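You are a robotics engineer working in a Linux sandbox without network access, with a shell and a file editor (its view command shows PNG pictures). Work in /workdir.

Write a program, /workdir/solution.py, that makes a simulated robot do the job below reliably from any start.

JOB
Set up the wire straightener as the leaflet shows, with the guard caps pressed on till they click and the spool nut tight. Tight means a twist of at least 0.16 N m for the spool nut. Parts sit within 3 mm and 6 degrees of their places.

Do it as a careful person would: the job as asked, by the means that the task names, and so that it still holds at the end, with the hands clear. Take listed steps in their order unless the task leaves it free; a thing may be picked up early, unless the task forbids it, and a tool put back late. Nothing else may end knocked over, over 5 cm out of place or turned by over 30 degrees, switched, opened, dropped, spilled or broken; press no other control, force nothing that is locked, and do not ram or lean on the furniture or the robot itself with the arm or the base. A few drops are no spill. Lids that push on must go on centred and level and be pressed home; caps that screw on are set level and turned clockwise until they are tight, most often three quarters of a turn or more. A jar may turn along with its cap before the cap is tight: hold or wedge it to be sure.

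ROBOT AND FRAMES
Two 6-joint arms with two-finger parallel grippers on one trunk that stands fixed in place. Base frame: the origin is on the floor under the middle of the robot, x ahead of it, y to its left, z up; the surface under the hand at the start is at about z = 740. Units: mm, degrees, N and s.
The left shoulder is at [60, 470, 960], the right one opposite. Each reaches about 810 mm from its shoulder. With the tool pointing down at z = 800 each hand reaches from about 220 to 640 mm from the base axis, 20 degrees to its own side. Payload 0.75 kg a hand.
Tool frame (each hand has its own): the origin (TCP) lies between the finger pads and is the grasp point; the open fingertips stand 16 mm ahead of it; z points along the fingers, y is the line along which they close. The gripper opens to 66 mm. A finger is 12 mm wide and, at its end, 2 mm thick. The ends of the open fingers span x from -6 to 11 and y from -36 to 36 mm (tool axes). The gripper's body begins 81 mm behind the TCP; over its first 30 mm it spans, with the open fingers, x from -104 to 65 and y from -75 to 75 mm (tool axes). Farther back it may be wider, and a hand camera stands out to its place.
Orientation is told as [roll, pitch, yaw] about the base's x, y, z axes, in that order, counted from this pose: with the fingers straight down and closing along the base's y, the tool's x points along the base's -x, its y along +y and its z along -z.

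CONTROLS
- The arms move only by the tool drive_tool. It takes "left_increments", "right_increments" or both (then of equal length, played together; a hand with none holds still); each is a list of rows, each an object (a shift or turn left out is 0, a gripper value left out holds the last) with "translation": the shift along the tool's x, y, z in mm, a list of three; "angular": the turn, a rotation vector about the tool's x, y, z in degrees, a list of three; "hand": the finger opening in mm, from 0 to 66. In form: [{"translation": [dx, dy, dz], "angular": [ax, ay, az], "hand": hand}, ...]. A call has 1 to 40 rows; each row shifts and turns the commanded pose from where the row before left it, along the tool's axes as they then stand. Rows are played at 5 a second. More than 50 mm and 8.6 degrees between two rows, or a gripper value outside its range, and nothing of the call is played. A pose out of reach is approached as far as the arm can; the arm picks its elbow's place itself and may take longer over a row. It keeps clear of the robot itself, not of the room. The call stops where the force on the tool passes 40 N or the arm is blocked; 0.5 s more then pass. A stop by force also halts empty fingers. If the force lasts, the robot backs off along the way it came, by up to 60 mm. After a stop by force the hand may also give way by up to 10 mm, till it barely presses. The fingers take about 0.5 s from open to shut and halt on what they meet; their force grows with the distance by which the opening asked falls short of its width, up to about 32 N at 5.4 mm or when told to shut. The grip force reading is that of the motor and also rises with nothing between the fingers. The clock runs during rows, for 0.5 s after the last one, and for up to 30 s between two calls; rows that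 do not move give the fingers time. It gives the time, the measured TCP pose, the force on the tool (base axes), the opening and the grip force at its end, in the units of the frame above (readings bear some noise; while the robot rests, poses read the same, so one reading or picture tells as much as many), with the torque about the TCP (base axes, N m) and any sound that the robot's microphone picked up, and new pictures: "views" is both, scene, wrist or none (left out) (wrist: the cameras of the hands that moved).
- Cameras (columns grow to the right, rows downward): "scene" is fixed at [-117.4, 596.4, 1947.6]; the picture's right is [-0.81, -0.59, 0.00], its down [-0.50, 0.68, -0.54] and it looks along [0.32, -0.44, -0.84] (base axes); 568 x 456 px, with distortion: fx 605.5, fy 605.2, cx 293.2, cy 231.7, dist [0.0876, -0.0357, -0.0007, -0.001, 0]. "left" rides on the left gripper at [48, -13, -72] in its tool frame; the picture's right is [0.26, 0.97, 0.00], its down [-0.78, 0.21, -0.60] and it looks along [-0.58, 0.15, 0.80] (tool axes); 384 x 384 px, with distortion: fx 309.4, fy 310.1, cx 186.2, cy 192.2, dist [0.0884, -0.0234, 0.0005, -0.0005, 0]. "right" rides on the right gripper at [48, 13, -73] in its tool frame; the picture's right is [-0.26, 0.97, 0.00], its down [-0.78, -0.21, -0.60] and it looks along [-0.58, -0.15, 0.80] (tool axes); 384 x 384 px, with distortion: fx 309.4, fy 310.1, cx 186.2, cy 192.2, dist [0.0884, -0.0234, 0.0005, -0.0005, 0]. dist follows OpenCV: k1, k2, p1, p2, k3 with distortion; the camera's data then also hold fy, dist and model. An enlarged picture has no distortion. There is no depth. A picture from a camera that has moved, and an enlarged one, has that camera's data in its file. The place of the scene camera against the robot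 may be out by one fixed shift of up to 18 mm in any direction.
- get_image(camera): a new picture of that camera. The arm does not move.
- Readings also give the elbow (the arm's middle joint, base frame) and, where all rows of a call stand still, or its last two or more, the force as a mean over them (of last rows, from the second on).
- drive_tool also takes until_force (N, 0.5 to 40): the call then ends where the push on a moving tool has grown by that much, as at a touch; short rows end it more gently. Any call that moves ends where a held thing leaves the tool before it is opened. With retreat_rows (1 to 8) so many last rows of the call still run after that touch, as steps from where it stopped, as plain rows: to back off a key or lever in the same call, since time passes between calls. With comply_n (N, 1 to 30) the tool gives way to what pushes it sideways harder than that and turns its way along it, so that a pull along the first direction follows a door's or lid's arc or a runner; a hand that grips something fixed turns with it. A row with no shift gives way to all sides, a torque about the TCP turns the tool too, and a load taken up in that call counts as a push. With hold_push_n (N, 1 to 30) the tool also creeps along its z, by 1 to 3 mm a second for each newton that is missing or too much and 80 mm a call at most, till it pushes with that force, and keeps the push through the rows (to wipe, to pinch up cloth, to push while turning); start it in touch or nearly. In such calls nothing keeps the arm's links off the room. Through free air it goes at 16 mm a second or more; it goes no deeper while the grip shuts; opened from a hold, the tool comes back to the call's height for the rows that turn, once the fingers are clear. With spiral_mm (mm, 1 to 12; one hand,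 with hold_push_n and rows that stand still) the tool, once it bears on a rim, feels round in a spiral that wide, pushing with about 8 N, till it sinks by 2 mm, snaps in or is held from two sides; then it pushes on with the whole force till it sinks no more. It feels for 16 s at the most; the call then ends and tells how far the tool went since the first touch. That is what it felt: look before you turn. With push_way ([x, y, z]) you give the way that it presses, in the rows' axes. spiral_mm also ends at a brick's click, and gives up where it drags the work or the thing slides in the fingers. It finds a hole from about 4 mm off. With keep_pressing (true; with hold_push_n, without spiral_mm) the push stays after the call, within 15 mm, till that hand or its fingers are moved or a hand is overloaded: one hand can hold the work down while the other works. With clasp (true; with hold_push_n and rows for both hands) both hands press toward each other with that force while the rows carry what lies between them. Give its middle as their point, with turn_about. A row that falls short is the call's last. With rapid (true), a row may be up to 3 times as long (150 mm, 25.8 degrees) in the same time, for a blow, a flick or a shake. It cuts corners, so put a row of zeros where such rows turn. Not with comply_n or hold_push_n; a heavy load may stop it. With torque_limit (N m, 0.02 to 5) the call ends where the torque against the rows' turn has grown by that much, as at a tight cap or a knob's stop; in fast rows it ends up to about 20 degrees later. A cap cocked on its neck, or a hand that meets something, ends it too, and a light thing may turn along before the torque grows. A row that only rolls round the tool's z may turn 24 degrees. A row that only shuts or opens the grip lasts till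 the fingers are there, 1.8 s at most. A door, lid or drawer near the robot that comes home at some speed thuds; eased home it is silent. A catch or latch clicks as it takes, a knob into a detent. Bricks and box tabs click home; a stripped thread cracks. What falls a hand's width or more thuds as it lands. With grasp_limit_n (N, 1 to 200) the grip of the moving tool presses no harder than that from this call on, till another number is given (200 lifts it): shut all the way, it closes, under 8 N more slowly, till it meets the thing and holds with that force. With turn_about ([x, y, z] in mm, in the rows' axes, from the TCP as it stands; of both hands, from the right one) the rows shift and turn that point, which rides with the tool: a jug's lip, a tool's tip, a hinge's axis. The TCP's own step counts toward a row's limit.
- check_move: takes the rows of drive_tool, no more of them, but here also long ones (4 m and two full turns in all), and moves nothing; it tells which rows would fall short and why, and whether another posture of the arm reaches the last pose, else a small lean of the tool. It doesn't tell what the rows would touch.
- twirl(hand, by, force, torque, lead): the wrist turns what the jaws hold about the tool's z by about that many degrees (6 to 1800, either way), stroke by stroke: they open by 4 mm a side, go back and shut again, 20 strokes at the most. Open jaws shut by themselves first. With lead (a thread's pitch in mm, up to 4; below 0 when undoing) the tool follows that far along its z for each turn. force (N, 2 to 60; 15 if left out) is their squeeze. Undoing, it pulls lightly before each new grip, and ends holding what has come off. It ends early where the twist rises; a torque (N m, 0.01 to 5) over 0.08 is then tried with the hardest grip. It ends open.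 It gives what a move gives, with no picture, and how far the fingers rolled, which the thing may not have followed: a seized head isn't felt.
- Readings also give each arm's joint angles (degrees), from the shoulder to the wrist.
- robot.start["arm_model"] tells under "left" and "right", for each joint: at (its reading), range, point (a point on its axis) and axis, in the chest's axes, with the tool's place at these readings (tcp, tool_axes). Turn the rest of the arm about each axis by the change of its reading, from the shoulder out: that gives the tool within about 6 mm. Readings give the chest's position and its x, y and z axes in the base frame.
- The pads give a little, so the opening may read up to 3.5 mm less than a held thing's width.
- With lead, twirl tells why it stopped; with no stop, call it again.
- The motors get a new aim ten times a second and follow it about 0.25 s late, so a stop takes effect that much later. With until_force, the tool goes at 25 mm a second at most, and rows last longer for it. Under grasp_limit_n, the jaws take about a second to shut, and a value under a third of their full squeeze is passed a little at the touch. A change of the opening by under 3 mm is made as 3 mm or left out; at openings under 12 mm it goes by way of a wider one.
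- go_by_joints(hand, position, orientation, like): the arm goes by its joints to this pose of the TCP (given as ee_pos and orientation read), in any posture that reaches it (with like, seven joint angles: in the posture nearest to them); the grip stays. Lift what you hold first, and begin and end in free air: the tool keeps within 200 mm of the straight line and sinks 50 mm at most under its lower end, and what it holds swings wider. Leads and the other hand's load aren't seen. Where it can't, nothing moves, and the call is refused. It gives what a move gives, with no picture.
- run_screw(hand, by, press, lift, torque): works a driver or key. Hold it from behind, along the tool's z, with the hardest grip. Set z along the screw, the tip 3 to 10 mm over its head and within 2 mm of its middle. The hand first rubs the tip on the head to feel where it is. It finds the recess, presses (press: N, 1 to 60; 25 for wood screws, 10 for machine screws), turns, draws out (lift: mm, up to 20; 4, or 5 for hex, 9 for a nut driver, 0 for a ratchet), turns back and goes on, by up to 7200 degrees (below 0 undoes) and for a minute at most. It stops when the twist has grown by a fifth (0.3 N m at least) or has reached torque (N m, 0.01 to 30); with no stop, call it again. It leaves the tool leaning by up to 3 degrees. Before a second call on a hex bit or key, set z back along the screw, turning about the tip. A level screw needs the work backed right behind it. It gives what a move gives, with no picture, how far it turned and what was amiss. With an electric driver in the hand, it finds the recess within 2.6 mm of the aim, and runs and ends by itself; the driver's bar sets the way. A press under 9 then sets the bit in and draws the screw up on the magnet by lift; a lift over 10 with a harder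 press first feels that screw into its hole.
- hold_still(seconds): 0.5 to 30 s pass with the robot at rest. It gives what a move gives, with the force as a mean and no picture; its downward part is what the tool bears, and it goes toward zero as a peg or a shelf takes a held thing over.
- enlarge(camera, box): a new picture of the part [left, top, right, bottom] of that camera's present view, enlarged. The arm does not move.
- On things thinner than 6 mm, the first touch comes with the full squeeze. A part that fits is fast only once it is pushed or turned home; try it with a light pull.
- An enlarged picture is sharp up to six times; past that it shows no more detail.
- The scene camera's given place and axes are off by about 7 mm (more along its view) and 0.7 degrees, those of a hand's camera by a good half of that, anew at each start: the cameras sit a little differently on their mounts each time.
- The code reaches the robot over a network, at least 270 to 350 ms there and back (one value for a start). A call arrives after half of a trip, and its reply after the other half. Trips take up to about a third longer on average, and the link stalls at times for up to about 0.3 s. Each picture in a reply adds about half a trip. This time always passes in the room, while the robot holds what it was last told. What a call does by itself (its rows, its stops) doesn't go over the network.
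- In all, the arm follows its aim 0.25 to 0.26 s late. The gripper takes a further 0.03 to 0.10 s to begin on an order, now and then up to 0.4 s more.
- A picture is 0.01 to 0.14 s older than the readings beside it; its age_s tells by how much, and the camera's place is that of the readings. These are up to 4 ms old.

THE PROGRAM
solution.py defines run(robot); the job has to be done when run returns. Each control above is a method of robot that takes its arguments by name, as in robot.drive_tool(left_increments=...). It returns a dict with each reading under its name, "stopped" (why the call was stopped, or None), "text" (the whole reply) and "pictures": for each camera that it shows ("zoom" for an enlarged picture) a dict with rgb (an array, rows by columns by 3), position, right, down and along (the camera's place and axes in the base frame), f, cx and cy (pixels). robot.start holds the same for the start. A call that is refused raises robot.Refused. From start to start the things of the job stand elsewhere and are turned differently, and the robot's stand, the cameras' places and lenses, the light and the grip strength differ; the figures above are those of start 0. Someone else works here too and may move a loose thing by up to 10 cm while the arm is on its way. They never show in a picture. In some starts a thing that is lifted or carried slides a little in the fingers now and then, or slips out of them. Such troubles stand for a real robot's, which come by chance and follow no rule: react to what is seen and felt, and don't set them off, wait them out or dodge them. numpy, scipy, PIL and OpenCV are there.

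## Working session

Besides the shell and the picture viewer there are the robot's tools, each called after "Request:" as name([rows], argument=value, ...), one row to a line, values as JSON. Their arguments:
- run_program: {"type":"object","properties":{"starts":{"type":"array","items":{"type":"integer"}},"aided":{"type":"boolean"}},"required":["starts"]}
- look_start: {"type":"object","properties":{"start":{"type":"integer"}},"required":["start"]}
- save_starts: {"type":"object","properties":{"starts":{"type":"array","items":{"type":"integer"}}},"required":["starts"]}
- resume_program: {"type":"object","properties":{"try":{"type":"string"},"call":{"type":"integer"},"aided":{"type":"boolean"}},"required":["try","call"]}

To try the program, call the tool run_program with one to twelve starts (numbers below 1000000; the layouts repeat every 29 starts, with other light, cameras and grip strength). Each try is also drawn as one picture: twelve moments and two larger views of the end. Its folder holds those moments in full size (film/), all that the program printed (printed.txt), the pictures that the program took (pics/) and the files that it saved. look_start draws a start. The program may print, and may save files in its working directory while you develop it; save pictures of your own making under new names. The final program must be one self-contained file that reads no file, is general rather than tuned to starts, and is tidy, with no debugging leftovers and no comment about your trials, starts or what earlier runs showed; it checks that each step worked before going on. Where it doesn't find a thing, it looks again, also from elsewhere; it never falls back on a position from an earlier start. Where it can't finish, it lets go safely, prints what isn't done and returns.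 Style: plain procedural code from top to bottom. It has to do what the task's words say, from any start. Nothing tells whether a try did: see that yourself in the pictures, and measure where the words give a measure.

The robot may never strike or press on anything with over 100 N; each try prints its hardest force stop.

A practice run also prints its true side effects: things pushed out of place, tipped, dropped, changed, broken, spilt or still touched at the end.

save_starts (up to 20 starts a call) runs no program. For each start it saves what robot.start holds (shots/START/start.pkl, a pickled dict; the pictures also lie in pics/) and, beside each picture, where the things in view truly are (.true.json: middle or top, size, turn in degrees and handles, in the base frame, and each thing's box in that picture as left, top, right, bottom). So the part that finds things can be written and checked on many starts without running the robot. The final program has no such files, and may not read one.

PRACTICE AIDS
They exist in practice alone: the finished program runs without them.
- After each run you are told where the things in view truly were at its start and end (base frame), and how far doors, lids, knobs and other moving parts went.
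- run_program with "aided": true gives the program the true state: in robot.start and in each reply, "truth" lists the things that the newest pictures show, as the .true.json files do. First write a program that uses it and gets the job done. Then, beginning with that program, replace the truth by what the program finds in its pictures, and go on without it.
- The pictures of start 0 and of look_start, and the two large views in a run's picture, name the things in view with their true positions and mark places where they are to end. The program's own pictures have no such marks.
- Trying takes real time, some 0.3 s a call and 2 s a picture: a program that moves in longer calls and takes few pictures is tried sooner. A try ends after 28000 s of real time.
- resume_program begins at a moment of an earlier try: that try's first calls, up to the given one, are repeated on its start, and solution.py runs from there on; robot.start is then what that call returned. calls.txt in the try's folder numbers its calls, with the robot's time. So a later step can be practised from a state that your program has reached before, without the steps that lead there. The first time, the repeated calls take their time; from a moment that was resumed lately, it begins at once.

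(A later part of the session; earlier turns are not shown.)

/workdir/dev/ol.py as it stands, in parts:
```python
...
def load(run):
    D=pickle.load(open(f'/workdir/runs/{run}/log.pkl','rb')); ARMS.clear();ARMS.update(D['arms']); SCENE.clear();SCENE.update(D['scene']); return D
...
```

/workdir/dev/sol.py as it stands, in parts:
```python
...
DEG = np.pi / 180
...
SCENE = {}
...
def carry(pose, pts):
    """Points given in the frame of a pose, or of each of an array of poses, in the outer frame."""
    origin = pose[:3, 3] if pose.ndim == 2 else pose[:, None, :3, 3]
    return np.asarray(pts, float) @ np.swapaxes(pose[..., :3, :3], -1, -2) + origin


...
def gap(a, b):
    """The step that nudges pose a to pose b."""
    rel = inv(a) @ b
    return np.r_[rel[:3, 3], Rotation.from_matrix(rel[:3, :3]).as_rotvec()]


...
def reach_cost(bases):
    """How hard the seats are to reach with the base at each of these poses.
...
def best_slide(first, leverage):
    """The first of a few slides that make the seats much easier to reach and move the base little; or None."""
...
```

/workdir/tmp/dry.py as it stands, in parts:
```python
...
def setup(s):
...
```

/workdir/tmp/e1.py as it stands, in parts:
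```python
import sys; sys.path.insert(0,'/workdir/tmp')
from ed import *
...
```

```bash
cd /workdir && cat src/d_arm.py src/a_geom.py
```

```text
# ---------------------------------------------------------------- moving the arms
# Joint angles are counted about the axes z, y, y, z, y, z of the upright arm. The true angles are those read plus
# the arm's "offset"; "bend" is what is left between the flange and the fingers.

UPPER_ARM, UPPER_LEAN, FOREARM, HAND = 305.85, 11.23 * DEG, 300.0, 199.8
JOINT_LOW = np.array([-170, -21, 41, -150, 12, -168]) * DEG
JOINT_HIGH = np.array([170, 67, 165, 150, 121, 168]) * DEG
JOINT_STIFFNESS = np.array([43, 265, 227, 10.4, 37.2, 10.4]) * 1000
# how far an arm may swing in front of the trunk, and the height at which the fingers clear all on the table
SWING, CRUISE = 71 * DEG, 862.0


def flange_pose(arm, q):
    q = np.moveaxis(q, -1, 0)
    upper = shift(*arm["shoulder"]) @ spin(2, q[0]) @ spin(1, q[1] + UPPER_LEAN) @ shift(0, 0, UPPER_ARM)
    wrist = upper @ spin(1, q[2] - UPPER_LEAN) @ shift(0, 0, FOREARM)
    return wrist @ spin(2, q[3]) @ spin(1, q[4]) @ spin(2, q[5]) @ shift(0, 0, HAND)


def flange_angles(arm, pose):
    """The elbow-up joint angles for one pose or an array of them; out of reach, the elbow is straight."""
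    wrist = pose[..., :3, 3] - HAND * pose[..., :3, 2] - arm["shoulder"]
    cosine = ((wrist ** 2).sum(-1) - UPPER_ARM ** 2 - FOREARM ** 2) / (2 * UPPER_ARM * FOREARM)
    elbow = np.arccos(np.clip(cosine, -1, 1))
    upper = (np.arctan2(np.hypot(wrist[..., 0], wrist[..., 1]), wrist[..., 2])
             - np.arctan2(FOREARM * np.sin(elbow), UPPER_ARM + FOREARM * np.cos(elbow)))
    rest = spin(1, -upper - elbow) @ spin(2, -heading(wrist)) @ pose
    return np.stack([heading(wrist), upper - UPPER_LEAN, elbow + UPPER_LEAN, heading(rest[..., 2]), slant(rest),
                     np.arctan2(rest[..., 2, 1], -rest[..., 2, 0])], -1)


def tool_pose(arm, q=None):
    """Where the fingers truly are at these joint readings, or at the present ones."""
    return flange_pose(arm, (arm["q"] if q is None else q) + arm["offset"]) @ arm["bend"]


def tool_angles(arm, pose):
    return flange_angles(arm, pose @ inv(arm["bend"])) - arm["offset"]


def reachable(arm, pose):
    q = tool_angles(arm, pose)
    clear_of_trunk = q[..., 0] * arm["side"] > -SWING
    return ((q > JOINT_LOW) & (q < JOINT_HIGH)).all(-1) & (q[..., 2] + arm["offset"][2] > JOINT_LOW[2]) & clear_of_trunk


def take_readings(reply):
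    for hand, arm in ARMS.items():
        if hand + "_ee_pos" in reply:
            rot = Rotation.from_euler("xyz", reply[hand + "_orientation"], degrees=True).as_matrix()
            arm["read"] = frame(rot, reply[hand + "_ee_pos"]) @ spin(1, np.pi)
            arm["q"] = flange_angles(arm, arm["read"])
            arm["width"] = reply[hand + "_gripper_width"]


def call(control, **options):
    reply = getattr(SCENE["robot"], control)(**options)
    take_readings(reply)
    SCENE["sounds"] += re.findall("snap|click|pop", str(reply.get("heard")))
    return reply


def joint_lag(arm, q, sense):
    """How far the command has to lead each joint: its sag, and its friction against the sense (-1 to 1) of its move."""
    lever = UPPER_ARM * np.sin(q[1] + UPPER_LEAN) + FOREARM * np.sin(q[1] + q[2])
    friction = np.array([0.13, 0.35 + 0.0011 * lever, 0.22, 0.16, 0.2, 0.17])
    return arm["sag"] + (np.array([0, -0.0026 * lever, -0.4, 0, 0, 0]) + sense * friction) * DEG


def play(arm, commands, opening=None, **options):
    """Drives the arm through commanded poses. After a stop the command is only roughly known."""
    rows, reply = [], None
    for command in commands:
        step = gap(arm["command"], command)
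        for left in range(int(max(np.linalg.norm(step[:3]) / 48, np.linalg.norm(step[3:]) / (8.3 * DEG))) + 1, 0, -1):
            step = gap(arm["command"], command) / left
            arm["command"] = nudge(arm["command"], step)
            rows.append({"translation": step[:3].tolist(), "angular": (step[3:] / DEG).tolist()})
            if opening is not None:
                rows[-1]["hand"] = float(np.clip(opening, 0, 66))
    for first in range(0, len(rows), 40):
        reply = call("drive_tool", **{arm["hand"] + "_increments": rows[first:first + 40]}, **options)
        if "out of reach" in reply["text"]:
            reply = dict(reply, stopped="out of reach")
        if reply["stopped"]:
            lose_command(arm)
            break
    return reply


def lose_command(arm):
    arm.update(command=arm["read"], known=False, sense=np.zeros(6))


def regain_command(arm):
    """Gives the arm an absolute command where it is, so that the steps that follow add up to known poses."""
    arm["sag"] = np.zeros(6)
    command = flange_pose(arm, arm["q"] + joint_lag(arm, arm["q"], 0))
    angles = Rotation.from_matrix((command @ spin(1, np.pi))[:3, :3]).as_euler("xyz", degrees=True)
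    like = np.insert(arm["q"] / DEG * (arm["side"] * -1.0) ** np.array([1, 0, 0, 1, 0, 1]), 2, 0)
    try:
        call("go_by_joints", hand=arm["hand"], position=command[:3, 3].tolist(), orientation=angles.tolist(),
             like=like.tolist())
    except SCENE["robot"].Refused:
        trace("REFUSED")
        return
    arm.update(command=command, known=True, sense=np.zeros(6))


def follow(arm, path, opening=None, free=True, push=0, **options):
    """Leads the joints along a path of readings, pushing straight down with a force for each of them.
    In free air, what is left of the lag is learned from the result."""
    commands, last = [], arm["q"]
    for q, force in zip(path, np.broadcast_to(push, len(path))):
        arm["sense"] = np.clip(arm["sense"] + (q - last) / (0.12 * DEG), -1, 1)
        levers = (tool_pose(arm, q)[2, 3] - tool_pose(arm, q + 0.001 * np.eye(6))[:, 2, 3]) / 0.001
        commands.append(q + joint_lag(arm, q, arm["sense"]) + force * levers / JOINT_STIFFNESS)
        last = q
    reply = play(arm, flange_pose(arm, np.array(commands)), opening, **options)
    if free and not reply["stopped"]:
        lag = np.clip(0.6 * (last - arm["q"]), -0.6 * DEG, 0.6 * DEG)
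        arm["sag"] = np.clip(arm["sag"] + lag, -1.2 * DEG, 1.2 * DEG)
        miss = np.linalg.norm(tool_pose(arm)[:3, 3] - tool_pose(arm, last)[:3, 3])
        arm["known"] &= miss < 12 and np.abs(arm["sag"]).max() < 1.1 * DEG
    return reply


def eased(n):
    """Fractions of a move, row by row, that start and end gently."""
    part = np.arange(1, n + 1) / n
    return (part + (1 - np.cos(np.pi * part)) / 2) / 2


def straight(arm, goal, pace=20, opening=None, **options):
    """Moves the fingers in a straight line, by about pace mm a row."""
    start = tool_pose(arm)
    step = gap(start, goal)
    n = int(max(np.linalg.norm(step[:3]) / pace, np.linalg.norm(step[3:]) / (5 * DEG))) + 1
    return follow(arm, tool_angles(arm, np.array([nudge(start, step * part) for part in eased(n)])), opening, **options)


def settle(arm, goal, within, tries=4):
    """Corrects the fingers' place until they are this near to the goal, level and in height."""
    for _ in range(tries):
        miss = goal[:3, 3] - tool_pose(arm)[:3, 3]
        if np.hypot(miss[0], miss[1]) < within[0] and abs(miss[2]) < within[1]:
            return
        straight(arm, goal)


def set_fingers(arm, opening, rows=1, **options):
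    return play(arm, [arm["command"]] * rows, opening, **options)


def travel(arm, goal, opening=None):
    """Goes to a pose by the joints, with the fingers above everything on the table for the way across."""
    start, end = arm["q"], tool_angles(arm, goal)
    here = tool_pose(arm)
    far = np.linalg.norm(goal[:2, 3] - here[:2, 3]) + 150 * np.linalg.norm(gap(here, goal)[3:])
    part = np.linspace(0, 1, 60)
    poses = tool_pose(arm, start + np.outer(part, end - start))
    floor = min(CRUISE, max(here[2, 3], goal[2, 3]) + far / 2)
    poses[:, 2, 3] = np.maximum(poses[:, 2, 3], floor)
    poses[1:-1] = [within_reach(arm, pose) for pose in poses[1:-1]]
    poses = np.concatenate([frame(here[:3, :3], np.linspace(here[:3, 3], poses[0, :3, 3], 15)), poses,
                            frame(goal[:3, :3], np.linspace(poses[-1, :3, 3], goal[:3, 3], 15))])
    path = tool_angles(arm, poses)
    path[:, 5] = np.unwrap(path[:, 5])
    path[0], path[-1] = start, end
    moves = np.linalg.norm(np.diff(tool_pose(arm, path)[:, :3, 3], axis=0), axis=1)
    turns = np.abs(np.diff(path, axis=0)).max(1)
    length = np.r_[0, np.cumsum(np.maximum(moves / 30, turns / (6 * DEG)) + 1e-6)]
    marks = eased(int(length[-1]) + 1) * length[-1]
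    reply = follow(arm, np.stack([np.interp(marks, length, joint) for joint in path.T], -1), opening)
    if reply["stopped"] in (None, "out of reach"):
        if not arm["known"]:
            regain_command(arm)
        if 6 < np.linalg.norm(gap(tool_pose(arm), goal)[:3]) < 25:
            straight(arm, goal)
    return np.linalg.norm(gap(tool_pose(arm), goal)[:3]) < 8


def within_reach(arm, pose):
    """A pose drawn in toward the shoulder as far as the elbow and the tall things in the room need,
    or pushed out till the elbow no longer stands out behind."""
    inward = unit((arm["shoulder"] - pose[:3, 3]) * (1, 1, 0))
    poses = frame(pose[:3, :3], pose[:3, 3] + np.outer(np.r_[0:150:5, -10:-200:-10], inward))
    q = tool_angles(arm, poses)
    bent = (q[:, 2] + min(0, arm["offset"][2]) > JOINT_LOW[2] - 3 * DEG) & (q[:, 1] > JOINT_LOW[1])
    tall = [one for one in SCENE["fixtures"] if one[6] > 800 and level_gap(pose[:3, 3], [one]) < 200]
    return poses[np.argmax(2 * bent + (headroom(poses, 66, tall) > 3))]


def snap(arm, centre=None, radius=None, fingers=True):
    """A picture from the hand's camera: all of its view, or enlarged round a ball. The fingers count as covered."""
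    camera = tool_pose(arm) @ arm["mount"]
    box = [0, 0, 384, 384]
    if centre is not None:
        seen = carry(inv(camera), centre)
        half = np.clip(arm["f"] * radius / max(seen[2], 20), 32, 192)
        corner = np.clip(pixels(arm, seen) - half, 0, 384 - 2 * half)
        box = [int(v) for v in (*corner, *(np.floor(corner) + int(2 * half)))]
    zoom = call("enlarge", camera=arm["hand"], box=box)["pictures"]["zoom"]
    pic = picture(zoom["rgb"] * arm["balance"], zoom["f"], (zoom["cx"], zoom["cy"]), camera)
    for side in (1, -1) if fingers else ():
        cover(pic, carry(tool_pose(arm), finger_corners(arm["width"], side, -48)), 1 + pic["f"] / 150)
    return pic
"""Sets up the wire straightener: guides, rollers, guard, caps, brake ring, spool and nut.

The hand cameras find the base and the parts by fitting edge models of them. The arms are calibrated on the base first,
since their readings are some degrees off. Each part is then taken, carried to its seat, felt into place and checked.

Units are mm, N and radians. A pose is a 4 x 4 matrix in the robot's frame unless told otherwise; "the base" is always
that of the straightener.
"""
import re

import cv2
import numpy as np
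from scipy.optimize import least_squares
from scipy.spatial import ConvexHull
from scipy.spatial.transform import Rotation

DEG = np.pi / 180
UP = np.array([0.0, 0.0, 1.0])
# heights of the table, of the boards that the parts lie on, of the base's plate and of the rails under the guard
TABLE, BOARD, PLATE, RAILS = 740.0, 749.0, 758.0, 761.0

# what has been learned so far about each arm and about the things on the table
ARMS = {}
SCENE = {}


# ---------------------------------------------------------------- geometry

def unit(v):
    v = np.asarray(v, float)
    return v / (np.linalg.norm(v, axis=-1, keepdims=True) + 1e-12)


def frame(rot=np.eye(3), pos=(0, 0, 0)):
    pos = np.asarray(pos, float)
    out = np.zeros(np.broadcast_shapes(rot.shape[:-2], pos.shape[:-1]) + (4, 4))
    out[..., :3, :3], out[..., :3, 3], out[..., 3, 3] = rot, pos, 1
    return out


def shift(x, y, z):
    return frame(pos=(x, y, z))


def raised(pose, height):
    return shift(0, 0, height) @ pose


def spin(axis, angle):
    """Poses that turn about the x, y or z axis (0, 1, 2) by one angle or an array of them."""
    out = np.zeros(np.shape(angle) + (4, 4))
    i, j = (axis + 1) % 3, (axis + 2) % 3
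    out[..., axis, axis] = out[..., 3, 3] = 1
    out[..., i, i] = out[..., j, j] = np.cos(angle)
    out[..., j, i], out[..., i, j] = np.sin(angle), -np.sin(angle)
    return out


def turn(vec):
    return cv2.Rodrigues(np.asarray(vec, float))[0]


def inv(pose):
    return np.linalg.inv(pose)


def carry(pose, pts):
    """Points given in the frame of a pose, or of each of an array of poses, in the outer frame."""
    origin = pose[:3, 3] if pose.ndim == 2 else pose[:, None, :3, 3]
    return np.asarray(pts, float) @ np.swapaxes(pose[..., :3, :3], -1, -2) + origin


def nudge(pose, step):
    """The pose after a shift and a rotation vector along its own axes."""
    return pose @ frame(turn(step[3:]), step[:3])


def gap(a, b):
    """The step that nudges pose a to pose b."""
    rel = inv(a) @ b
    return np.r_[rel[:3, 3], Rotation.from_matrix(rel[:3, :3]).as_rotvec()]


def heading(vec):
    return np.arctan2(vec[..., 1], vec[..., 0])


def slant(pose):
    """The angle between a pose's z axis and the vertical."""
    return np.arccos(np.clip(pose[..., 2, 2], -1, 1))


def flat_pose(x, y, z, yaw):
    return shift(x, y, z) @ spin(2, yaw)


def levelled(base):
    """A fitted pose of the base, set level on the table."""
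    return flat_pose(base[0, 3], base[1, 3], PLATE, heading(base[:, 0]))


def hand_pose(yaw, tilt):
    """The tool at the origin, fingers down and tilted toward the yaw's direction."""
    return spin(2, yaw) @ spin(1, np.pi - tilt)
```

```bash
cd /workdir && cat src/y_dev.py; ls runs/034_start336 dev tmp | head -150; sed -n '100,125p' runs/034_start336/calls.txt | cut -c1-200
```

```text
# ---- DEV
import pickle, time, traceback, os
LOG = []
_tf = open("trace.txt", "w") if __name__ != "sol" else __import__("sys").stdout
def trace(*a, end="\n"):
    print("[%d %.0f]" % (len(LOG), _clock[0]), *a, file=_tf, flush=True, end=end)
_clock = [0]
_call = call
TRUTH = {}
def call(control, **options):
    reply = _call(control, **options)
    _clock[0] = reply.get("clock", _clock[0])
    for h, a in ARMS.items(): a["force"] = np.array(reply.get(h + "_wrist_force", a.get("force", [0, 0, 0])))
    if "truth" in reply: TRUTH["now"] = reply["truth"]
    LOG.append((control, options, {k: v for k, v in reply.items() if k != "pictures"},
                {h: {k: np.copy(a[k]) for k in ("q", "sag", "sense", "offset", "bend", "command") if k in a} for h, a in ARMS.items()}))
    if reply.get("stopped"): trace("STOPPED", control, reply["stopped"][:90])
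    if "out of reach" in reply["text"]: trace("SHORT", reply["text"].split("out of reach")[1][38:130].split("\n")[0])
    if reply.get("heard"): trace("HEARD", reply["heard"])
    return reply
_snap = snap
PICS = []
def snap(arm, *a, **k):
    pic = _snap(arm, *a, **k)
    pic["id"] = len(PICS)
    PICS.append({"call": len(LOG), "hand": arm["hand"], "rgb": np.uint8(np.clip(pic["rgb"], 0, 255)), "f": pic["f"], "c": pic["c"], "camera": pic["camera"], "tool": tool_pose(arm),
                 "width": arm["width"], "base": SCENE["base"], "fits": [], "truth": TRUTH.get("now"), "free": pic["free"]})
    return pic
_fit = fit
def fit(views, *a, **k):
    r = _fit(views, *a, **k)
    for pic, model in views:
        if "id" in pic:
            seen = inv(pic["camera"]) @ r["pose"]
            keep, uv, _ = view_edges(pic, seen, model(inv(seen)[:3, 3]))
            PICS[pic["id"]]["fits"].append((r["score"], r["pose"], np.float32(uv[keep])))
    return r
_run = run
def run(robot):
    np.set_printoptions(precision=2, suppress=True, linewidth=200)
    t = time.time()
    try:
        _run(robot)
    except Exception:
        traceback.print_exc(file=_tf); print(traceback.format_exc()[-300:])
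    finally:
        for p in PICS: p["free"] = np.packbits(p["free"])
        pickle.dump({"log": LOG, "pics": PICS, "arms": ARMS, "scene": {k: v for k, v in SCENE.items() if k != "robot"}}, open("log.pkl", "wb"))
        trace("real", round(time.time() - t))
dev:
bench.py
cal_arm.py
cal_base.py
cal_fing.py
cal_parts.py
feel.py
kin.py
lint.py
off.py
ol.py
pl.py
plot.py
replay.py
sm.py
sol.py
sv.py
truth.py
v0.py
x0.py

runs/034_start336:
calls.txt
film
film.png
log.pkl
pics
printed.txt
solution.py
trace.txt

tmp:
b.png
basefits.pkl
bench.pkl
c.png
caps.pkl
d2_17.txt
d2_25.txt
d2_27.txt
d2_3.txt
d2_4.txt
d2_6.txt
d2_9.txt
dry.py
dry2.py
e1.py
e2.py
e3.py
e4.py
ed.py
final_a.py
final_b.py
g1.py
g2.py
g3.py
g4.py
lay.py
m0.png
m1.py
m12.png
m2.py
m60.py
m61.py
mem.txt
o0.txt
o1.txt
o_0.txt
o_14.txt
o_17.txt
o_21.txt
o_3.txt
o_7.txt
p.py
partfits.pkl
res.py
seats.py
seats2.py
src_029
stat.py
steps.py
t1.py
t10.py
t11.py
t12.py
t13.py
t14.py
t15.py
t16.py
t17.py
t18.py
t19.py
t2.py
t20.py
t21.py
t22.py
t23.py
t24.py
t25.py
t26.py
t27.py
t28.py
t29.py
t3.py
t30.py
t31.py
t32.py
t4.py
t40.py
t41.py
t42.py
t5.py
t50.py
t51.py
t52.py
t53.py
t54.py
t55.py
t56.py
t57.py
t58.py
t59.py
t6.py
t60.py
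t7.py
t8.py
t9.py
wide.pkl
100 211.1 s drive_tool
101 212.6 s drive_tool
102 214.8 s drive_tool
103 217.9 s drive_tool
104 218.3 s enlarge
105 226.6 s drive_tool
106 231.7 s drive_tool
107 232.8 s drive_tool
108 235.3 s drive_tool
109 236.7 s drive_tool
110 238.6 s drive_tool
111 239.6 s drive_tool
112 241.1 s drive_tool
113 243.2 s drive_tool
114 246.4 s drive_tool
115 247.5 s go_by_joints
116 248.7 s drive_tool
117 249.0 s enlarge
118 256.3 s drive_tool
119 257.4 s drive_tool
120 259.9 s drive_tool
121 261.4 s drive_tool
122 262.9 s drive_tool
123 264.0 s drive_tool
124 265.5 s drive_tool
125 267.6 s drive_tool
```

```bash
cd /workdir && cat tmp/res.py; cat tmp/m61.py; cat > tmp/t61.py <<'EOF'
import pickle,numpy as np
np.set_printoptions(precision=1,suppress=True,linewidth=200)
D=pickle.load(open('/workdir/runs/034_start336/log.pkl','rb'))
for k in list(range(94,100))+list(range(104,112))+list(range(117,124)):
    c,o,r,a=D['log'][k]
    h='left' if k>100 else 'right'
    rows=o.get(h+'_increments',[])
    print(k+1,c,len(rows),r.get(h+'_ee_pos'),r.get(h+'_wrist_force'),r.get(h+'_gripper_width'),r.get(h+'_joint angles'),(r.get('stopped') or '')[:300])
    if k in(109,121): print(np.array([x['translation']+x['angular'] for x in rows]))
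EOF
python tmp/t61.py
```

```text
def resume(robot, run, n):
    D = pickle.load(open("/workdir/runs/%s/log.pkl" % run, "rb"))
    ARMS.update(D["arms"]); SCENE.update(D["scene"], robot=robot)
    for h, a in D["log"][n - 1][3].items(): ARMS[h].update(a)
    take_readings(robot.start)
    for a in ARMS.values(): a["known"] = True
    return D

def _run(robot):
    resume(robot, RUN, N)
    nut = [p for p in SCENE["parts"] if p["kind"] == "nut"][0]
    choices = [stroke_poses(arm, nut) for arm in ARMS.values()]
    arm, (worth, poses) = max(zip(ARMS.values(), choices), key=lambda choice: choice[1][0])
    h = arm["hand"]
    def tr():
        r = call("get_image", camera="scene")
        t = [x for x in r.get("truth", []) if "nut" in str(x.get("name", x))]
        return t
    nut_height(arm, nut, poses[len(poses) // 2], 1)
    centre = middle(nut)
    k = len(poses) // 2
    p = shift(*centre) @ poses[k]
    travel(arm, raised(p, 18), 39)
    straight(arm, p, pace=6, free=False)
    settle(arm, p, (0.7, 1.5), 4)
    set_fingers(arm, 0, 2)
    print("gripped", arm["width"], tr()[0]["yaw"])
    for i in range(75):
        r = play(arm, [shift(*centre) @ spin(2, -0.9 * DEG) @ shift(*-centre) @ arm["command"]])
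        r = call("hold_still", seconds=0.5)
        F = np.array(r[h + "_wrist_force"]); T = np.array(r[h + "_ft_torque"])
        lever = (tool_pose(arm)[:3, 3] - centre) / 1000
        t = tr() if i % 3 == 2 else None
        print("%.2f/%.1f" % (T[2], arm["width"]), end=" ")
        if t: print("tool %.1f nut %.0f" % (heading(tool_pose(arm)[:, 0]) / DEG, t[0]["yaw"]))
    let_go(arm, 39)
    park(arm)
95 drive_tool 15 [431.6, -50.5, 835.8] [1.0, 0.3, 4.0] 25.7 [51.7, 47.7, 0.0, 58.8, -9.5, 71.0, 60.6] 
96 drive_tool 8 [431.1, -51.8, 790.0] [-0.2, -0.6, 4.1] 25.7 [51.7, 51.5, 0.0, 60.7, -10.1, 65.7, 61.3] 
97 drive_tool 2 [431.3, -52.0, 788.8] [6.8, 7.3, 6.4] 9.8 [51.8, 51.5, 0.0, 60.9, -10.4, 65.4, 61.5] 
98 drive_tool 23 [416.9, -99.7, 790.1] [20.5, 21.6, -13.0] 9.8 [49.6, 41.5, 0.0, 80.4, -11.4, 54.2, 61.3] 
99 drive_tool 7 [413.2, -106.9, 790.4] [22.6, 20.9, -14.4] 9.8 [49.4, 40.0, 0.0, 83.2, -11.5, 52.6, 61.1] 
100 drive_tool 1 [412.9, -107.4, 790.4] [6.1, 7.6, -7.6] 9.8 [49.3, 39.9, 0.0, 83.4, -11.2, 52.5, 60.8] 
105 drive_tool 0 [302.7, 404.3, 955.0] [0.7, 0.1, 0.6] 65.5 [17.7, -16.8, 0.0, 128.3, -3.4, 68.0, 17.1] 
106 drive_tool 20 [569.3, -31.5, 832.3] [-2.6, 1.9, 4.5] 25.7 [43.8, 58.1, 0.0, 51.2, 6.9, 24.1, -11.6] 
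107 drive_tool 1 [570.2, -32.1, 831.7] [-13.0, 11.8, 4.3] 25.7 [43.8, 58.3, 0.0, 51.0, 6.8, 23.8, -11.7] 
108 drive_tool 8 [572.0, -31.2, 790.4] [-14.4, 13.6, 6.7] 25.7 [43.7, 62.9, 0.0, 49.9, 6.9, 20.4, -12.1] 
109 drive_tool 2 [578.5, -25.7, 790.7] [1.1, 2.1, 4.4] 7.4 [43.1, 63.0, 0.0, 49.9, 6.6, 19.9, -11.6] 
110 drive_tool 9 [574.9, -20.6, 790.5] [-5.5, 3.1, -1.1] 7.4 [43.0, 61.2, 0.0, 54.1, 7.9, 16.9, -12.9] stopped in row 5 (left hand): the force on the tool passed its limit at 40 N (the readings are from after the stop); the commanded pose is now the measured one
[[-17.6  11.  -13.1  -1.1  -1.5  -0.6]
 [  1.3  -1.2  -1.2   0.1   0.    0.1]
 [  1.6  -1.4  -1.5   0.2   0.    0.1]
 [  1.8  -1.6  -1.7   0.2   0.    0.1]
 [  1.9  -1.7  -1.7   0.2   0.    0.1]
 [  1.8  -1.6  -1.7   0.2   0.    0.1]
 [  1.6  -1.5  -1.5   0.2   0.    0.1]
 [  1.3  -1.2  -1.2   0.1   0.    0.1]
 [  0.9  -0.9  -0.9   0.1   0.    0.1]]
111 drive_tool 1 [575.0, -20.5, 790.5] [3.1, -3.5, -12.0] 7.4 [43.1, 61.2, 0.0, 54.0, 6.3, 17.0, -11.0] 
112 drive_tool 2 [576.1, -22.0, 795.8] [9.6, -8.8, -7.8] 25.7 [43.1, 61.0, 0.0, 53.7, 6.6, 17.0, -11.2] 
118 drive_tool 12 [579.9, -21.0, 834.2] [-8.0, 7.3, 4.0] 25.7 [43.1, 59.9, 0.0, 45.3, 1.7, 31.9, -6.4] 
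119 drive_tool 1 [581.2, -22.6, 834.5] [-16.6, 15.5, 1.9] 25.7 [43.1, 60.4, 0.0, 44.5, 1.8, 32.0, -6.5] 
120 drive_tool 8 [580.1, -23.3, 792.1] [-5.9, 3.9, 4.1] 25.7 [43.1, 64.4, 0.0, 44.8, 3.1, 27.3, -7.7] 
121 drive_tool 2 [580.7, -23.0, 791.3] [-18.4, 15.7, 6.0] 7.4 [43.0, 64.6, 0.0, 44.6, 3.5, 27.5, -8.2] 
122 drive_tool 15 [579.6, -21.3, 791.2] [-16.7, 15.6, 1.4] 7.4 [42.8, 63.8, 0.0, 46.3, 4.6, 26.3, -9.7] stopped in row 3 (left hand): the force on the tool passed its limit at 40 N (the readings are from after the stop); the commanded pose is now the measured one
[[-18.1   1.2 -14.7   0.1  -1.8   0. ]
 [  1.4  -0.1  -1.1   0.    0.    0. ]
 [  1.7  -0.1  -1.4   0.    0.    0. ]
 [  1.9  -0.2  -1.6   0.    0.    0. ]
 [  2.1  -0.2  -1.7   0.    0.    0. ]
 [  2.3  -0.2  -1.9   0.    0.    0. ]
 [  2.4  -0.2  -1.9   0.    0.    0. ]
 [  2.4  -0.2  -2.    0.    0.    0. ]
 [  2.4  -0.2  -1.9   0.    0.    0. ]
 [  2.3  -0.2  -1.9   0.    0.    0. ]
 [  2.1  -0.2  -1.7   0.    0.    0. ]
 [  1.9  -0.2  -1.6   0.    0.    0. ]
 [  1.7  -0.1  -1.4   0.    0.    0. ]
 [  1.4  -0.1  -1.1   0.    0.    0. ]
 [  1.1  -0.1  -0.9   0.    0.    0. ]]
123 drive_tool 1 [579.7, -21.2, 791.1] [-4.5, 4.7, -7.4] 7.4 [42.8, 63.9, 0.0, 46.2, 4.6, 26.4, -9.8] 
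124 drive_tool 2 [580.7, -23.3, 794.7] [7.1, -7.2, -6.7] 25.7 [42.8, 63.7, 0.0, 46.1, 5.0, 25.9, -10.1] 
```

```bash
cd /workdir && cat src/g_plan.py; cat tmp/dry2.py | head -60; for d in runs/0{28,29,33,34}_start*; do s=${d##*start}; grep -A2 -E "\] drag " $d/trace.txt | grep -E "drag|STOPPED" | sed "s/^/L$((s%29)) $s /" | cut -c1-130; done | grep -v "^L17" | sed 's/drive_tool stopped in row//; s/the force on the tool passed its limit/FORCE/'
```

```text
# ---------------------------------------------------------------- planning how to carry a part
# A grip is the tool's pose in a part's frame: one of the part's symmetries, then a hold.
# A station is a pose that a part may be carried to: on a seat, or on the table on its way there.
# Costs add up the risks of a carry: a straight elbow, little room, a steep tilt, a shallow hold.

FINGER_GAP = 3.5
# how far above its seat a part meets its peg or slot, and the heights at which it may be let go, pressed or turned
ENTRY = {
    "brass roller": (17.9, [0, 4, 8]),
    "nylon roller": (17.9, [0, 4, 8]),
    "cap": (10, [3]),
    "ring": (59, [0, 10, 20, 32]),
    "spool": (49, [0, 10, 20]),
    "nut": (15, [10]),
    "guide": (11, [0]),
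    "guard": (16, [0, 4]),
}


def symmetries(kind):
    turns = spin(2, np.arange(0, 360, 12 if kind in LATHES else 180) * DEG)
    return np.concatenate([turns, spin(0, np.pi) @ turns]) if kind in EITHER_WAY_UP else turns


def holds(kind):
    """The holds on a part, each with its width and a cost. Where the hand leans, the depth is the higher finger's."""
    _, _, _, width, height = SIZES[kind]
    if kind == "guard":
        half = width / 2 + FINGER_GAP
        places = [(shift(x, 0, -half * np.tan(abs(lean) * DEG)), lean, width, abs(x) / 25 + abs(lean) / 4)
                  for x in (-36, -18, 0, 18, 36) for lean in (-9, -6, -3, 0, 3, 6, 9)]
    elif kind == "guide":
        places = [(shift(0, 0, height) @ spin(2, np.pi / 2), 0, 8, 0), (shift(0, 0, height), 0, width, 0.3)]
    else:
        places = [(shift(0, 0, height), 0, width, 0)]
    tilts = np.arange(-180, 180, 6) if kind != "guard" else np.arange(-36, 37, 6)
    depths = ((-1.5, 4), (1.5, 2.5), (4, 0.7), (7.5, 0))[kind != "guide":]
    options = [(place @ spin(0, lean * DEG) @ hand_pose(0, tilt * DEG) @ shift(-PAD, 0, depth - TIP),
                across, cost + shallow)
               for place, lean, across, cost in places for tilt in tilts for depth, shallow in depths]
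    return [np.array(column) for column in zip(*options)]


def grip_costs(arm, part, pose, rise, options, tilt=40):
    """What each hold costs on a part at this pose, with room to rise from there, and the best symmetry for it."""
    frames, widths, own = options
    poses = pose @ symmetries(part["kind"])[:, None] @ frames
    costs = np.full(poses.shape[:2], np.inf)
    usable = poses[..., 2, 2] < -0.55
    usable[usable] = reachable(arm, poses[usable]) & reachable(arm, raised(poses[usable], rise))
    blocks = [one for one in obstacles(part) if level_gap(pose[:3, 3], [one]) < (260 if one[6] > 800 else 150)]
    for width in np.unique(widths):
        use = usable & (widths == width)
        if use.any():
            q = tool_angles(arm, poses[use]) / DEG
            spare = headroom(poses[use], min(66, width + 2 * FINGER_GAP), blocks)
            cramped = np.where(spare > 0, 4 / (1 + np.abs(spare)), np.inf)
            stretched = np.maximum(0, (64 - q[:, 2]) / 14) ** 2
            tilted = ((np.pi - slant(poses[use])) / (tilt * DEG)) ** 2
            away = np.minimum(1, np.abs(q - arm["q"] / DEG).max(1) / 20)
            costs[use] = cramped + stretched + tilted + (q[:, 3] / 60) ** 2 + (q[:, 5] / 150) ** 2 + away
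    return costs.min(0) + own / 2, costs.argmin(0)


def grounded(part):
    """A loose part's pose, moved up or down onto what it lies on, unless something holds it higher."""
    above = floor_gap(part["kind"], part["pose"])
    above -= (RAILS - BOARD) * (part["kind"] == "guard" and above > 5)
    return shift(0, 0, -above * (above < 8 and (part["kind"] != "guide" or above > -7))) @ part["pose"]


def free_spots(part):
    """A few places on the bare table with room for a part: some between the arms, some near the part."""
    spots = SCENE["spots"]
    spots = spots[level_gap(spots, obstacles(part)).min(1) > SIZES[part["kind"]][0] + 22]
    far = np.linalg.norm(spots[:, None] - [arm["shoulder"] for arm in ARMS.values()], axis=2)
    chosen = []
    for rank in (far.max(1), np.abs(far.min(1) - 500) + np.linalg.norm(spots - part["pose"][:3, 3], axis=1) / 3):
        for _ in range(min(4, len(spots))):
            crowded = sum(999 * (np.linalg.norm(spots - spot, axis=1) < 55) for spot in chosen)
            chosen.append(spots[np.argmin(rank + crowded)])
    return chosen


def stopovers(part):
    """Poses in which a part can be set down on the table, to be taken again in another way or by the other hand."""
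    kind, lean = part["kind"], slant(part["pose"])
    yaws = np.arange(0, 180 if kind in EITHER_WAY_UP + ("guard",) else 360, 60) * DEG
    rots = list(spin(2, yaws[:3])) if kind == "guide" else [np.eye(4)] * (kind in LATHES)
    if kind in ("guard", "guide") or 0.6 < lean < (2.1 if kind in EITHER_WAY_UP else 4):
        rots += list(spin(2, yaws) @ spin(1, {"guard": 0, "guide": np.pi / 2}.get(kind, min(lean, np.pi / 2))))
    return [resting(kind, rot, spot) for spot in free_spots(part) for rot in rots]


def taken(seat, part):
    """Whether another part is on this seat."""
    others = [other for other in SCENE["parts"] if other is not part and other["seat"] is not None]
    return any(np.allclose(other["seat"], seat) for other in others)


def rate_station(part, station, options, first):
    """Notes what each hold of either hand costs at a station, and with which of the part's symmetries."""
    kind, lift, on_table = part["kind"], station["lift"], station["seat"] is None
    entry, lifts = ENTRY[kind]
    rise, tilt = (30, 40) if on_table else (entry + 15 - lift, 16 if kind == "cap" else 32)
    both = [grip_costs(arm, part, raised(station["pose"], lift), rise, options, tilt) for arm in ARMS.values()]
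    costs, turns = (np.concatenate(column) for column in zip(*both))
    wobbly = kind == "guide" and on_table and not first and station["pose"][2, 2] > 0.9
    station.update(costs=costs + max(0, lift - lifts[0]) / (entry / 2) + 12 * wobbly, turns=turns)


def plan(part, seat, doubt):
    """The first carry on the cheapest way to a seat, or None. Doubt shuffles the costs, to try other holds."""
    kind, base = part["kind"], SCENE["base"]
    options = holds(kind)
    stations = [{"pose": grounded(part), "seat": None, "lift": 0}]
    stations += [{"pose": base @ seat, "seat": seat, "lift": lift} for lift in ENTRY[kind][1]]
    goals = np.arange(1, len(stations))
    for detours in (False, True):
        if detours:
            slots = [shift(x, y, 0) for x, y in SLOTS if kind == "guide" and not taken(shift(x, y, 0), part)]
            stations += [{"pose": base @ slot, "seat": slot, "lift": 0} for slot in slots]
            stations += [{"pose": pose, "seat": None, "lift": 0} for pose in stopovers(part)]
        for station in stations:
            if "costs" not in station:
                rate_station(part, station, options, station is stations[0])
        costs = np.array([station["costs"] for station in stations]) + doubt
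        steps = 3 + np.array([(row + costs).min(1) for row in costs])
        left = np.where(np.isin(np.arange(len(stations)), goals), 0, np.inf)
        for _ in range(3):
            left = np.minimum(left, (steps + left).min(1))
        stop = 1 + np.argmin((steps[0] + left)[1:])
        if steps[0, stop] + left[stop] < costs[0].min() + costs[goals].min() + 9:
            break
    if np.isinf(steps[0, stop] + left[stop]):
        return None
    choice = np.argmin(costs[0] + costs[stop])
    hand, hold = divmod(choice, len(options[0]))
    grip, put = (symmetries(kind)[stations[k]["turns"][choice]] @ options[0][hold] for k in (0, stop))
    return dict(stations[stop], arm=list(ARMS.values())[hand], grip=grip, put=put, width=options[1][hold])
from dry import *
import io, contextlib
from multiprocessing import Pool
def one(s):
    buf=io.StringIO(); sol._tf=buf
    setup(s); first=SCENE['base']; t=time.time(); n=0; c0=reach_cost(first[None])[0]
    for k in range(24):
        m=best_slide(first,.42)
        if m is None: break
        n+=1; SCENE['base']=m[2]
    g=loose_parts('guard')[0]
    if np.linalg.norm((middle(g)-ARMS['right']['shoulder'])[:2])>590: g['pose']=shift(-24,0,0)@g['pose']
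    return '%2d cost %.1f>%.1f drags %d moved %s '%(s,c0,reach_cost(SCENE['base'][None])[0],n,np.round(gap(first,SCENE['base'])/np.r_[1,1,1,DEG,DEG,DEG])[[0,1,5]])+dry(('guide','guard'))
if __name__=='__main__':
    with Pool(4) as P:
        for r in P.imap(one,list(map(int,sys.argv[1:])) or range(29)): print(r,flush=True)
L6 180 [97 207] drag left [104. -18.  24.] [-24.68  26.87   0.  ] 5.4 tilt 40 yaw 165 q2 58
L6 180 [103 226] dragged [-2.4 -7.1  3.1] [ 15.5 -22.9  -9.8] 13.6
L6 180 [104 227] dragged [-6.1 -3.9  2.8] [ 12.4 -20.8 -14.8] 13.6
L9 183 [94 198] drag right [104. -18.  24.] [-34.89 -43.23   0.  ] 4.2 tilt 32 yaw 135 q2 59
L9 183 [99 216] dragged [  9.9 -10.1   1.7] [ 22.7  16.2 -13.6] 13.8
L12 186 [89 188] drag left [-125.    0.   24.] [-12.82  14.09   0.  ] 5.7 tilt 44 yaw 165 q2 58
L12 186 [94 204] dragged [-3.3 -5.8  0.3] [ 13.8 -31.5 -13.7] 9.6
L27 201 [93 195] drag left [-125.    0.   24.] [-34.93  43.97   0.  ] 5.2 tilt 40 yaw 30 q2 58
L27 201 [99 214] dragged [ 9.5  6.6 -0.2] [ 21.8 -16.  -14.2] 9.6
L3 206 [93 193] drag right [104. -18.  24.] [-60.63 -38.78   0.  ] 6.4 tilt 48 yaw 15 q2 56
L3 206 [99 215] dragged [ 4.9 -3.9 -2.6] [ 19.4   9.3 -16.4] 13.7
L3 206 [104 223] drag right [76.  10.5 23. ] [-43.35 -32.18   0.  ] 6.5 tilt 36 yaw 30 q2 50
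L3 206 [109 240] dragged [5.9 1.4 2.3] [ 25.3  15.8 -12.8] 7.6
L3 206 [110 242] dragged [ 0.9 -2.   2.3] [ 25.6  14.9 -13.9] 7.6
L4 207 [92 174] drag right [-125.    0.   24.] [-58.12 -69.09   0.  ] 6.1 tilt 44 yaw 15 q2 55
L4 207 [98 198] dragged [-5.7  5.7 -0.9] [ 12.5  16.9 -15.8] 9.5
L4 207 [103 206] drag right [-125.    0.   24.] [-19.88 -30.     0.  ] 4.0 tilt 24 yaw 135 q2 57
L4 207 [107 221] dragged [ 1.6  5.  -2.3] [ 16.   23.6 -11.4] 9.5
L4 207 [108 223] dragged [-1.   1.  -2.1] [ 14.8  23.6 -11.2] 9.5
L4 207 [113 230] drag left [-125.    0.   24.] [-5.56 18.01  0.  ] 2.5 tilt 16 yaw 75 q2 58
L4 207 [120 250] dragged [ 3.7 -7.9  2.6] [ 15.1 -23.1 -11.7] 9.9
L4 207 [121 252] dragged [0.4 0.9 3.5] [ 20.6 -29.8 -11. ] 9.9
L5 208 [92 174] drag right [-125.    0.   24.] [-40.01 -37.56   0.  ] 4.9 tilt 32 yaw 150 q2 57
L5 208 [98 192] dragged [ 7.5 -2.6  0.3] [ 21.8  15.7 -11.7] 9.6
L5 208 [99 194] dragged [ 3.6 -6.4  0.3] [ 22.6  15.4 -12. ] 9.6
L25 228 [91 171] drag left [-125.    0.   24.] [-34.09  45.29   0.  ] 5.2 tilt 40 yaw 30 q2 57
L25 228 [93 180] drag left [-125.    0.   24.] [-34.09  45.29   0.  ] 4.5 tilt 40 yaw 30 q2 57
L25 228 [100 195] dragged [12.   8.5  1.4] [ 23.8 -16.  -13.7] 9.4
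L25 228 [101 197] dragged [ 8.5 14.8  1.4] [ 24.2 -14.9 -14.8] 9.4
L6 296 [100 202] drag left [104. -18.  24.] [-24.71  26.86   0.  ] 5.4 tilt 40 yaw 165 q2 58
L6 296 [106 219] dragged [-3.1 -5.9  1.9] [ 17.2 -24.3 -12.1] 13.6
L6 296 [111 227] drag left [76.  10.5 23. ] [-12.72  13.02   0.  ] 5.9 tilt 36 yaw 150 q2 54
L6 296 [115 237] STOPPED  5 (left hand): FORCE at 40 N (the readings
L6 296 [115 237] dragged [  9.7 -11.7  -0.3] [-14.3  15.1   1.2] 7.7
L9 299 [93 180] drag right [104. -18.  24.] [-34.95 -43.18   0.  ] 4.2 tilt 32 yaw 135 q2 59
L9 299 [99 199] dragged [12.5 -6.9  0. ] [ 22.   15.8 -11.9] 13.9
L9 299 [100 201] dragged [  9.9 -11.4   0.2] [ 19.5  13.7 -13.1] 13.9
L12 302 [93 184] drag left [-125.    0.   24.] [-12.82  14.09   0.  ] 5.6 tilt 44 yaw 165 q2 58
L12 302 [98 200] dragged [-4.2 -5.8  0.2] [ 14.  -31.  -15.1] 9.5
L25 315 [93 182] drag left [-125.    0.   24.] [-34.08  45.29   0.  ] 5.2 tilt 40 yaw 30 q2 57
L25 315 [99 202] dragged [10.1  9.3  1.7] [ 22.8 -15.7 -12.3] 9.5
L27 317 [92 170] drag left [-125.    0.   24.] [-34.95  43.96   0.  ] 5.2 tilt 40 yaw 30 q2 58
L27 317 [97 188] dragged [10.   7.2  2.3] [ 21.7 -16.3 -13.3] 9.7
L5 324 [91 171] drag right [-125.    0.   24.] [-40.02 -37.55   0.  ] 4.9 tilt 32 yaw 150 q2 57
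L5 324 [97 190] dragged [ 6.5 -3.  -0.4] [ 22.9  15.4 -12. ] 9.7
```

```bash
cd /workdir && cat tmp/dry.py; nproc; cat > tmp/t62.py <<'EOF'
import sys; sys.path.insert(0,'/workdir/tmp')
from dry import *
import io, re, inspect
from multiprocessing import Pool
src=inspect.getsource(sol.slides)
def one(a):
    s,lim=a
    buf=io.StringIO(); sol._tf=buf
    exec(src.replace('732',str(lim)).replace('708',str(min(708,lim-12))),sol.__dict__)
    setup(s); first=SCENE['base']; t=time.time(); n=0; c0=reach_cost(first[None])[0]; out=''
    for k in range(24):
        m=sol.best_slide(first,.42)
        if m is None: break
        p0,p1=carry(SCENE['base'],m[1]),carry(m[2],m[1]); d=[np.linalg.norm((p-m[0]['shoulder'])[:2]) for p in (p0,p1)]
        n+=1; SCENE['base']=m[2]; out+='\n    %s %d far %.0f>%.0f %s'%(m[0]['hand'],m[1][0],*d,np.round(gap(first,SCENE['base'])/np.r_[1,1,1,DEG,DEG,DEG])[[0,1,5]])
    return '%2d lim %d cost %.1f>%.1f drags %d '%(s,lim,c0,reach_cost(SCENE['base'][None])[0],n)+out
if __name__=='__main__':
    with Pool(4) as P:
        for r in P.imap(one,[(17,l) for l in (732,720,710,700)]): print(r,flush=True)
EOF
./py tmp/t62.py
```

```text
from ol import *
KIND={'brake ring':'ring','wire spool':'spool','roller guard':'guard','wire guide':'guide','spool nut':'nut','guard cap':'cap','brass roller':'brass roller','nylon roller':'nylon roller'}
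def setup(s):
    D=load('016_start25')
    for a in ARMS.values(): a['offset']=np.zeros(6); a['bend']=np.eye(4)
    T=truth(s); t=[t for t in T if 'base' in t['name']][0]
    B=[flat_pose(b['centre'][0]+4,b['centre'][1],BOARD,((b['yaw']+45)%90-45)*DEG) for n in ('spool board','roller board') for b in [b for b in T if b['name']==n][:1]]
    SCENE['boards']=B; SCENE['base']=flat_pose(t['centre'][0]+4,t['centre'][1],PLATE,t['yaw']*DEG); SCENE['parts']=[]
    front=min(b[0,3] for b in B)
    SCENE['fixtures']=[block(B[0], -75, -52.5, 17, 60, 0, 763), (400, B[1][1, 3] - 500, 0, 900, 200, 0, 2000)]+[block(B[1], 80, y, 41, 6, 0, 761) for y in (-42, 42)]
    SCENE['spots']=np.array([(x,y,TABLE) for x in np.arange(front-200,front+150,16) for y in np.arange(-500,500,16)])
    for t in T:
        if t['name'] in KIND:
            k=KIND[t['name']]; c=np.add(t['centre'],(4,0,0)); P=flat_pose(*c,t['yaw']*DEG)@spin(0,t['tilt']*DEG*(t['tilt']>12))
            if k=='guide': P=P@shift(0,0,-11)
            if not any(p['kind']==k and np.linalg.norm(p['pose'][:3,3]-P[:3,3])<15 for p in SCENE['parts']): SCENE['parts'].append({'kind':k,'pose':P,'seat':None,'worth':1})
def dry(only=None):
    out=[]
    slots = sorted((shift(x, y, 0) for x, y in SLOTS), key=lambda slot: -np.linalg.norm((SCENE["base"] @ slot)[:3, 3] - ARMS["left"]["shoulder"]))
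    for kind,seat in [('guide',s) for s in slots]+STEPS[2:]:
        L=loose_parts(kind)
        if not L: out.append(kind+' none'); continue
        p=L[0]; txt=kind[:3]+':'
        for k in range(4 if only is None or kind in only else 0):
            m=plan(p,seat,0)
            if m is None: txt+=' FAIL'; break
            a,b=p['pose']@m['grip'],m['pose']@m['put']
            txt+=' %s%.0f(%d>%d)%s'%(m['arm']['hand'][0],m['cost'],180-slant(a)/DEG,180-slant(b)/DEG,'TABLE'*(m['seat'] is None))
            p['pose']=m['pose']
            if m['seat'] is not None and np.allclose(m['seat'],seat): break
        p['pose']=SCENE['base']@seat; p['seat']=seat
        if len(txt)>4: out.append(txt)
    return ' | '.join(out)
if __name__=='__main__':
    for s in map(int,sys.argv[1:]):
        setup(s); print(s,'%.1f'%reach_cost(SCENE['base'][None])[0],dry(('guard','guide')),flush=True)
2
17 lim 732 cost 92.9>0.6 drags 4 
    right -125 far 561>525 [-21. -16.   7.]
    left 76 far 728>692 [-38.   5.  14.]
    left -125 far 649>689 [-31. -14.  23.]
    left 76 far 699>609 [-71.  38.  42.]
17 lim 720 cost 92.9>3.2 drags 6 
    left -125 far 639>621 [-4.  9. -4.]
    right -125 far 569>516 [-34. -15.   7.]
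    left 76 far 719>701 [-43.  -4.  11.]
    left -125 far 649>689 [-36. -23.  20.]
    left 76 far 709>673 [-51.  -2.  27.]
    left 104 far 706>670 [-65.  15.  35.]
17 lim 710 cost 92.9>1.6 drags 12 
    left -125 far 639>621 [-4.  9. -4.]
    right -125 far 569>589 [ 6. 18. -8.]
    right -125 far 589>630 [ 26.  34. -17.]
    left -125 far 590>519 [ -2.  80. -32.]
    right -125 far 670>599 [-28.  52. -15.]
    left -125 far 552>572 [-23.  41. -11.]
    left 76 far 702>684 [-32.  52.  -8.]
    left -125 far 563>604 [-23.  31.   2.]
    left 76 far 696>678 [-32.  42.   5.]
    left -125 far 597>638 [-24.  23.  14.]
    left -125 far 638>678 [-16.   5.  23.]
    left 76 far 694>604 [-58.  55.  42.]
17 lim 700 cost 92.9>0.9 drags 20 
    left -125 far 639>621 [-4.  9. -4.]
    right -125 far 569>589 [ 6. 18. -8.]
    right -125 far 589>630 [ 26.  34. -17.]
    left -125 far 590>519 [ -2.  80. -32.]
    right -125 far 670>581 [-36.  45. -11.]
    left -125 far 563>603 [-26.  23.  -2.]
    right -125 far 558>599 [ -6.  41. -11.]
    left -125 far 579>620 [ 4. 20. -2.]
    left -125 far 620>602 [-0. 29. -6.]
    right -125 far 587>628 [ 19.  45. -15.]
    left -125 far 581>622 [32. 23. -6.]
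    right -125 far 608>649 [ 52.  39. -14.]
    left -125 far 603>515 [ 15.  96. -32.]
    right -125 far 695>605 [-19.  61. -11.]
    left -125 far 554>595 [-8. 40. -2.]
    right -125 far 583>530 [-37.  15.   9.]
    left -125 far 629>649 [-33.   5.  13.]
    left 76 far 696>678 [-42.  16.  17.]
    left -125 far 644>684 [-35.  -3.  26.]
    left 76 far 685>613 [-67.  38.  41.]
```

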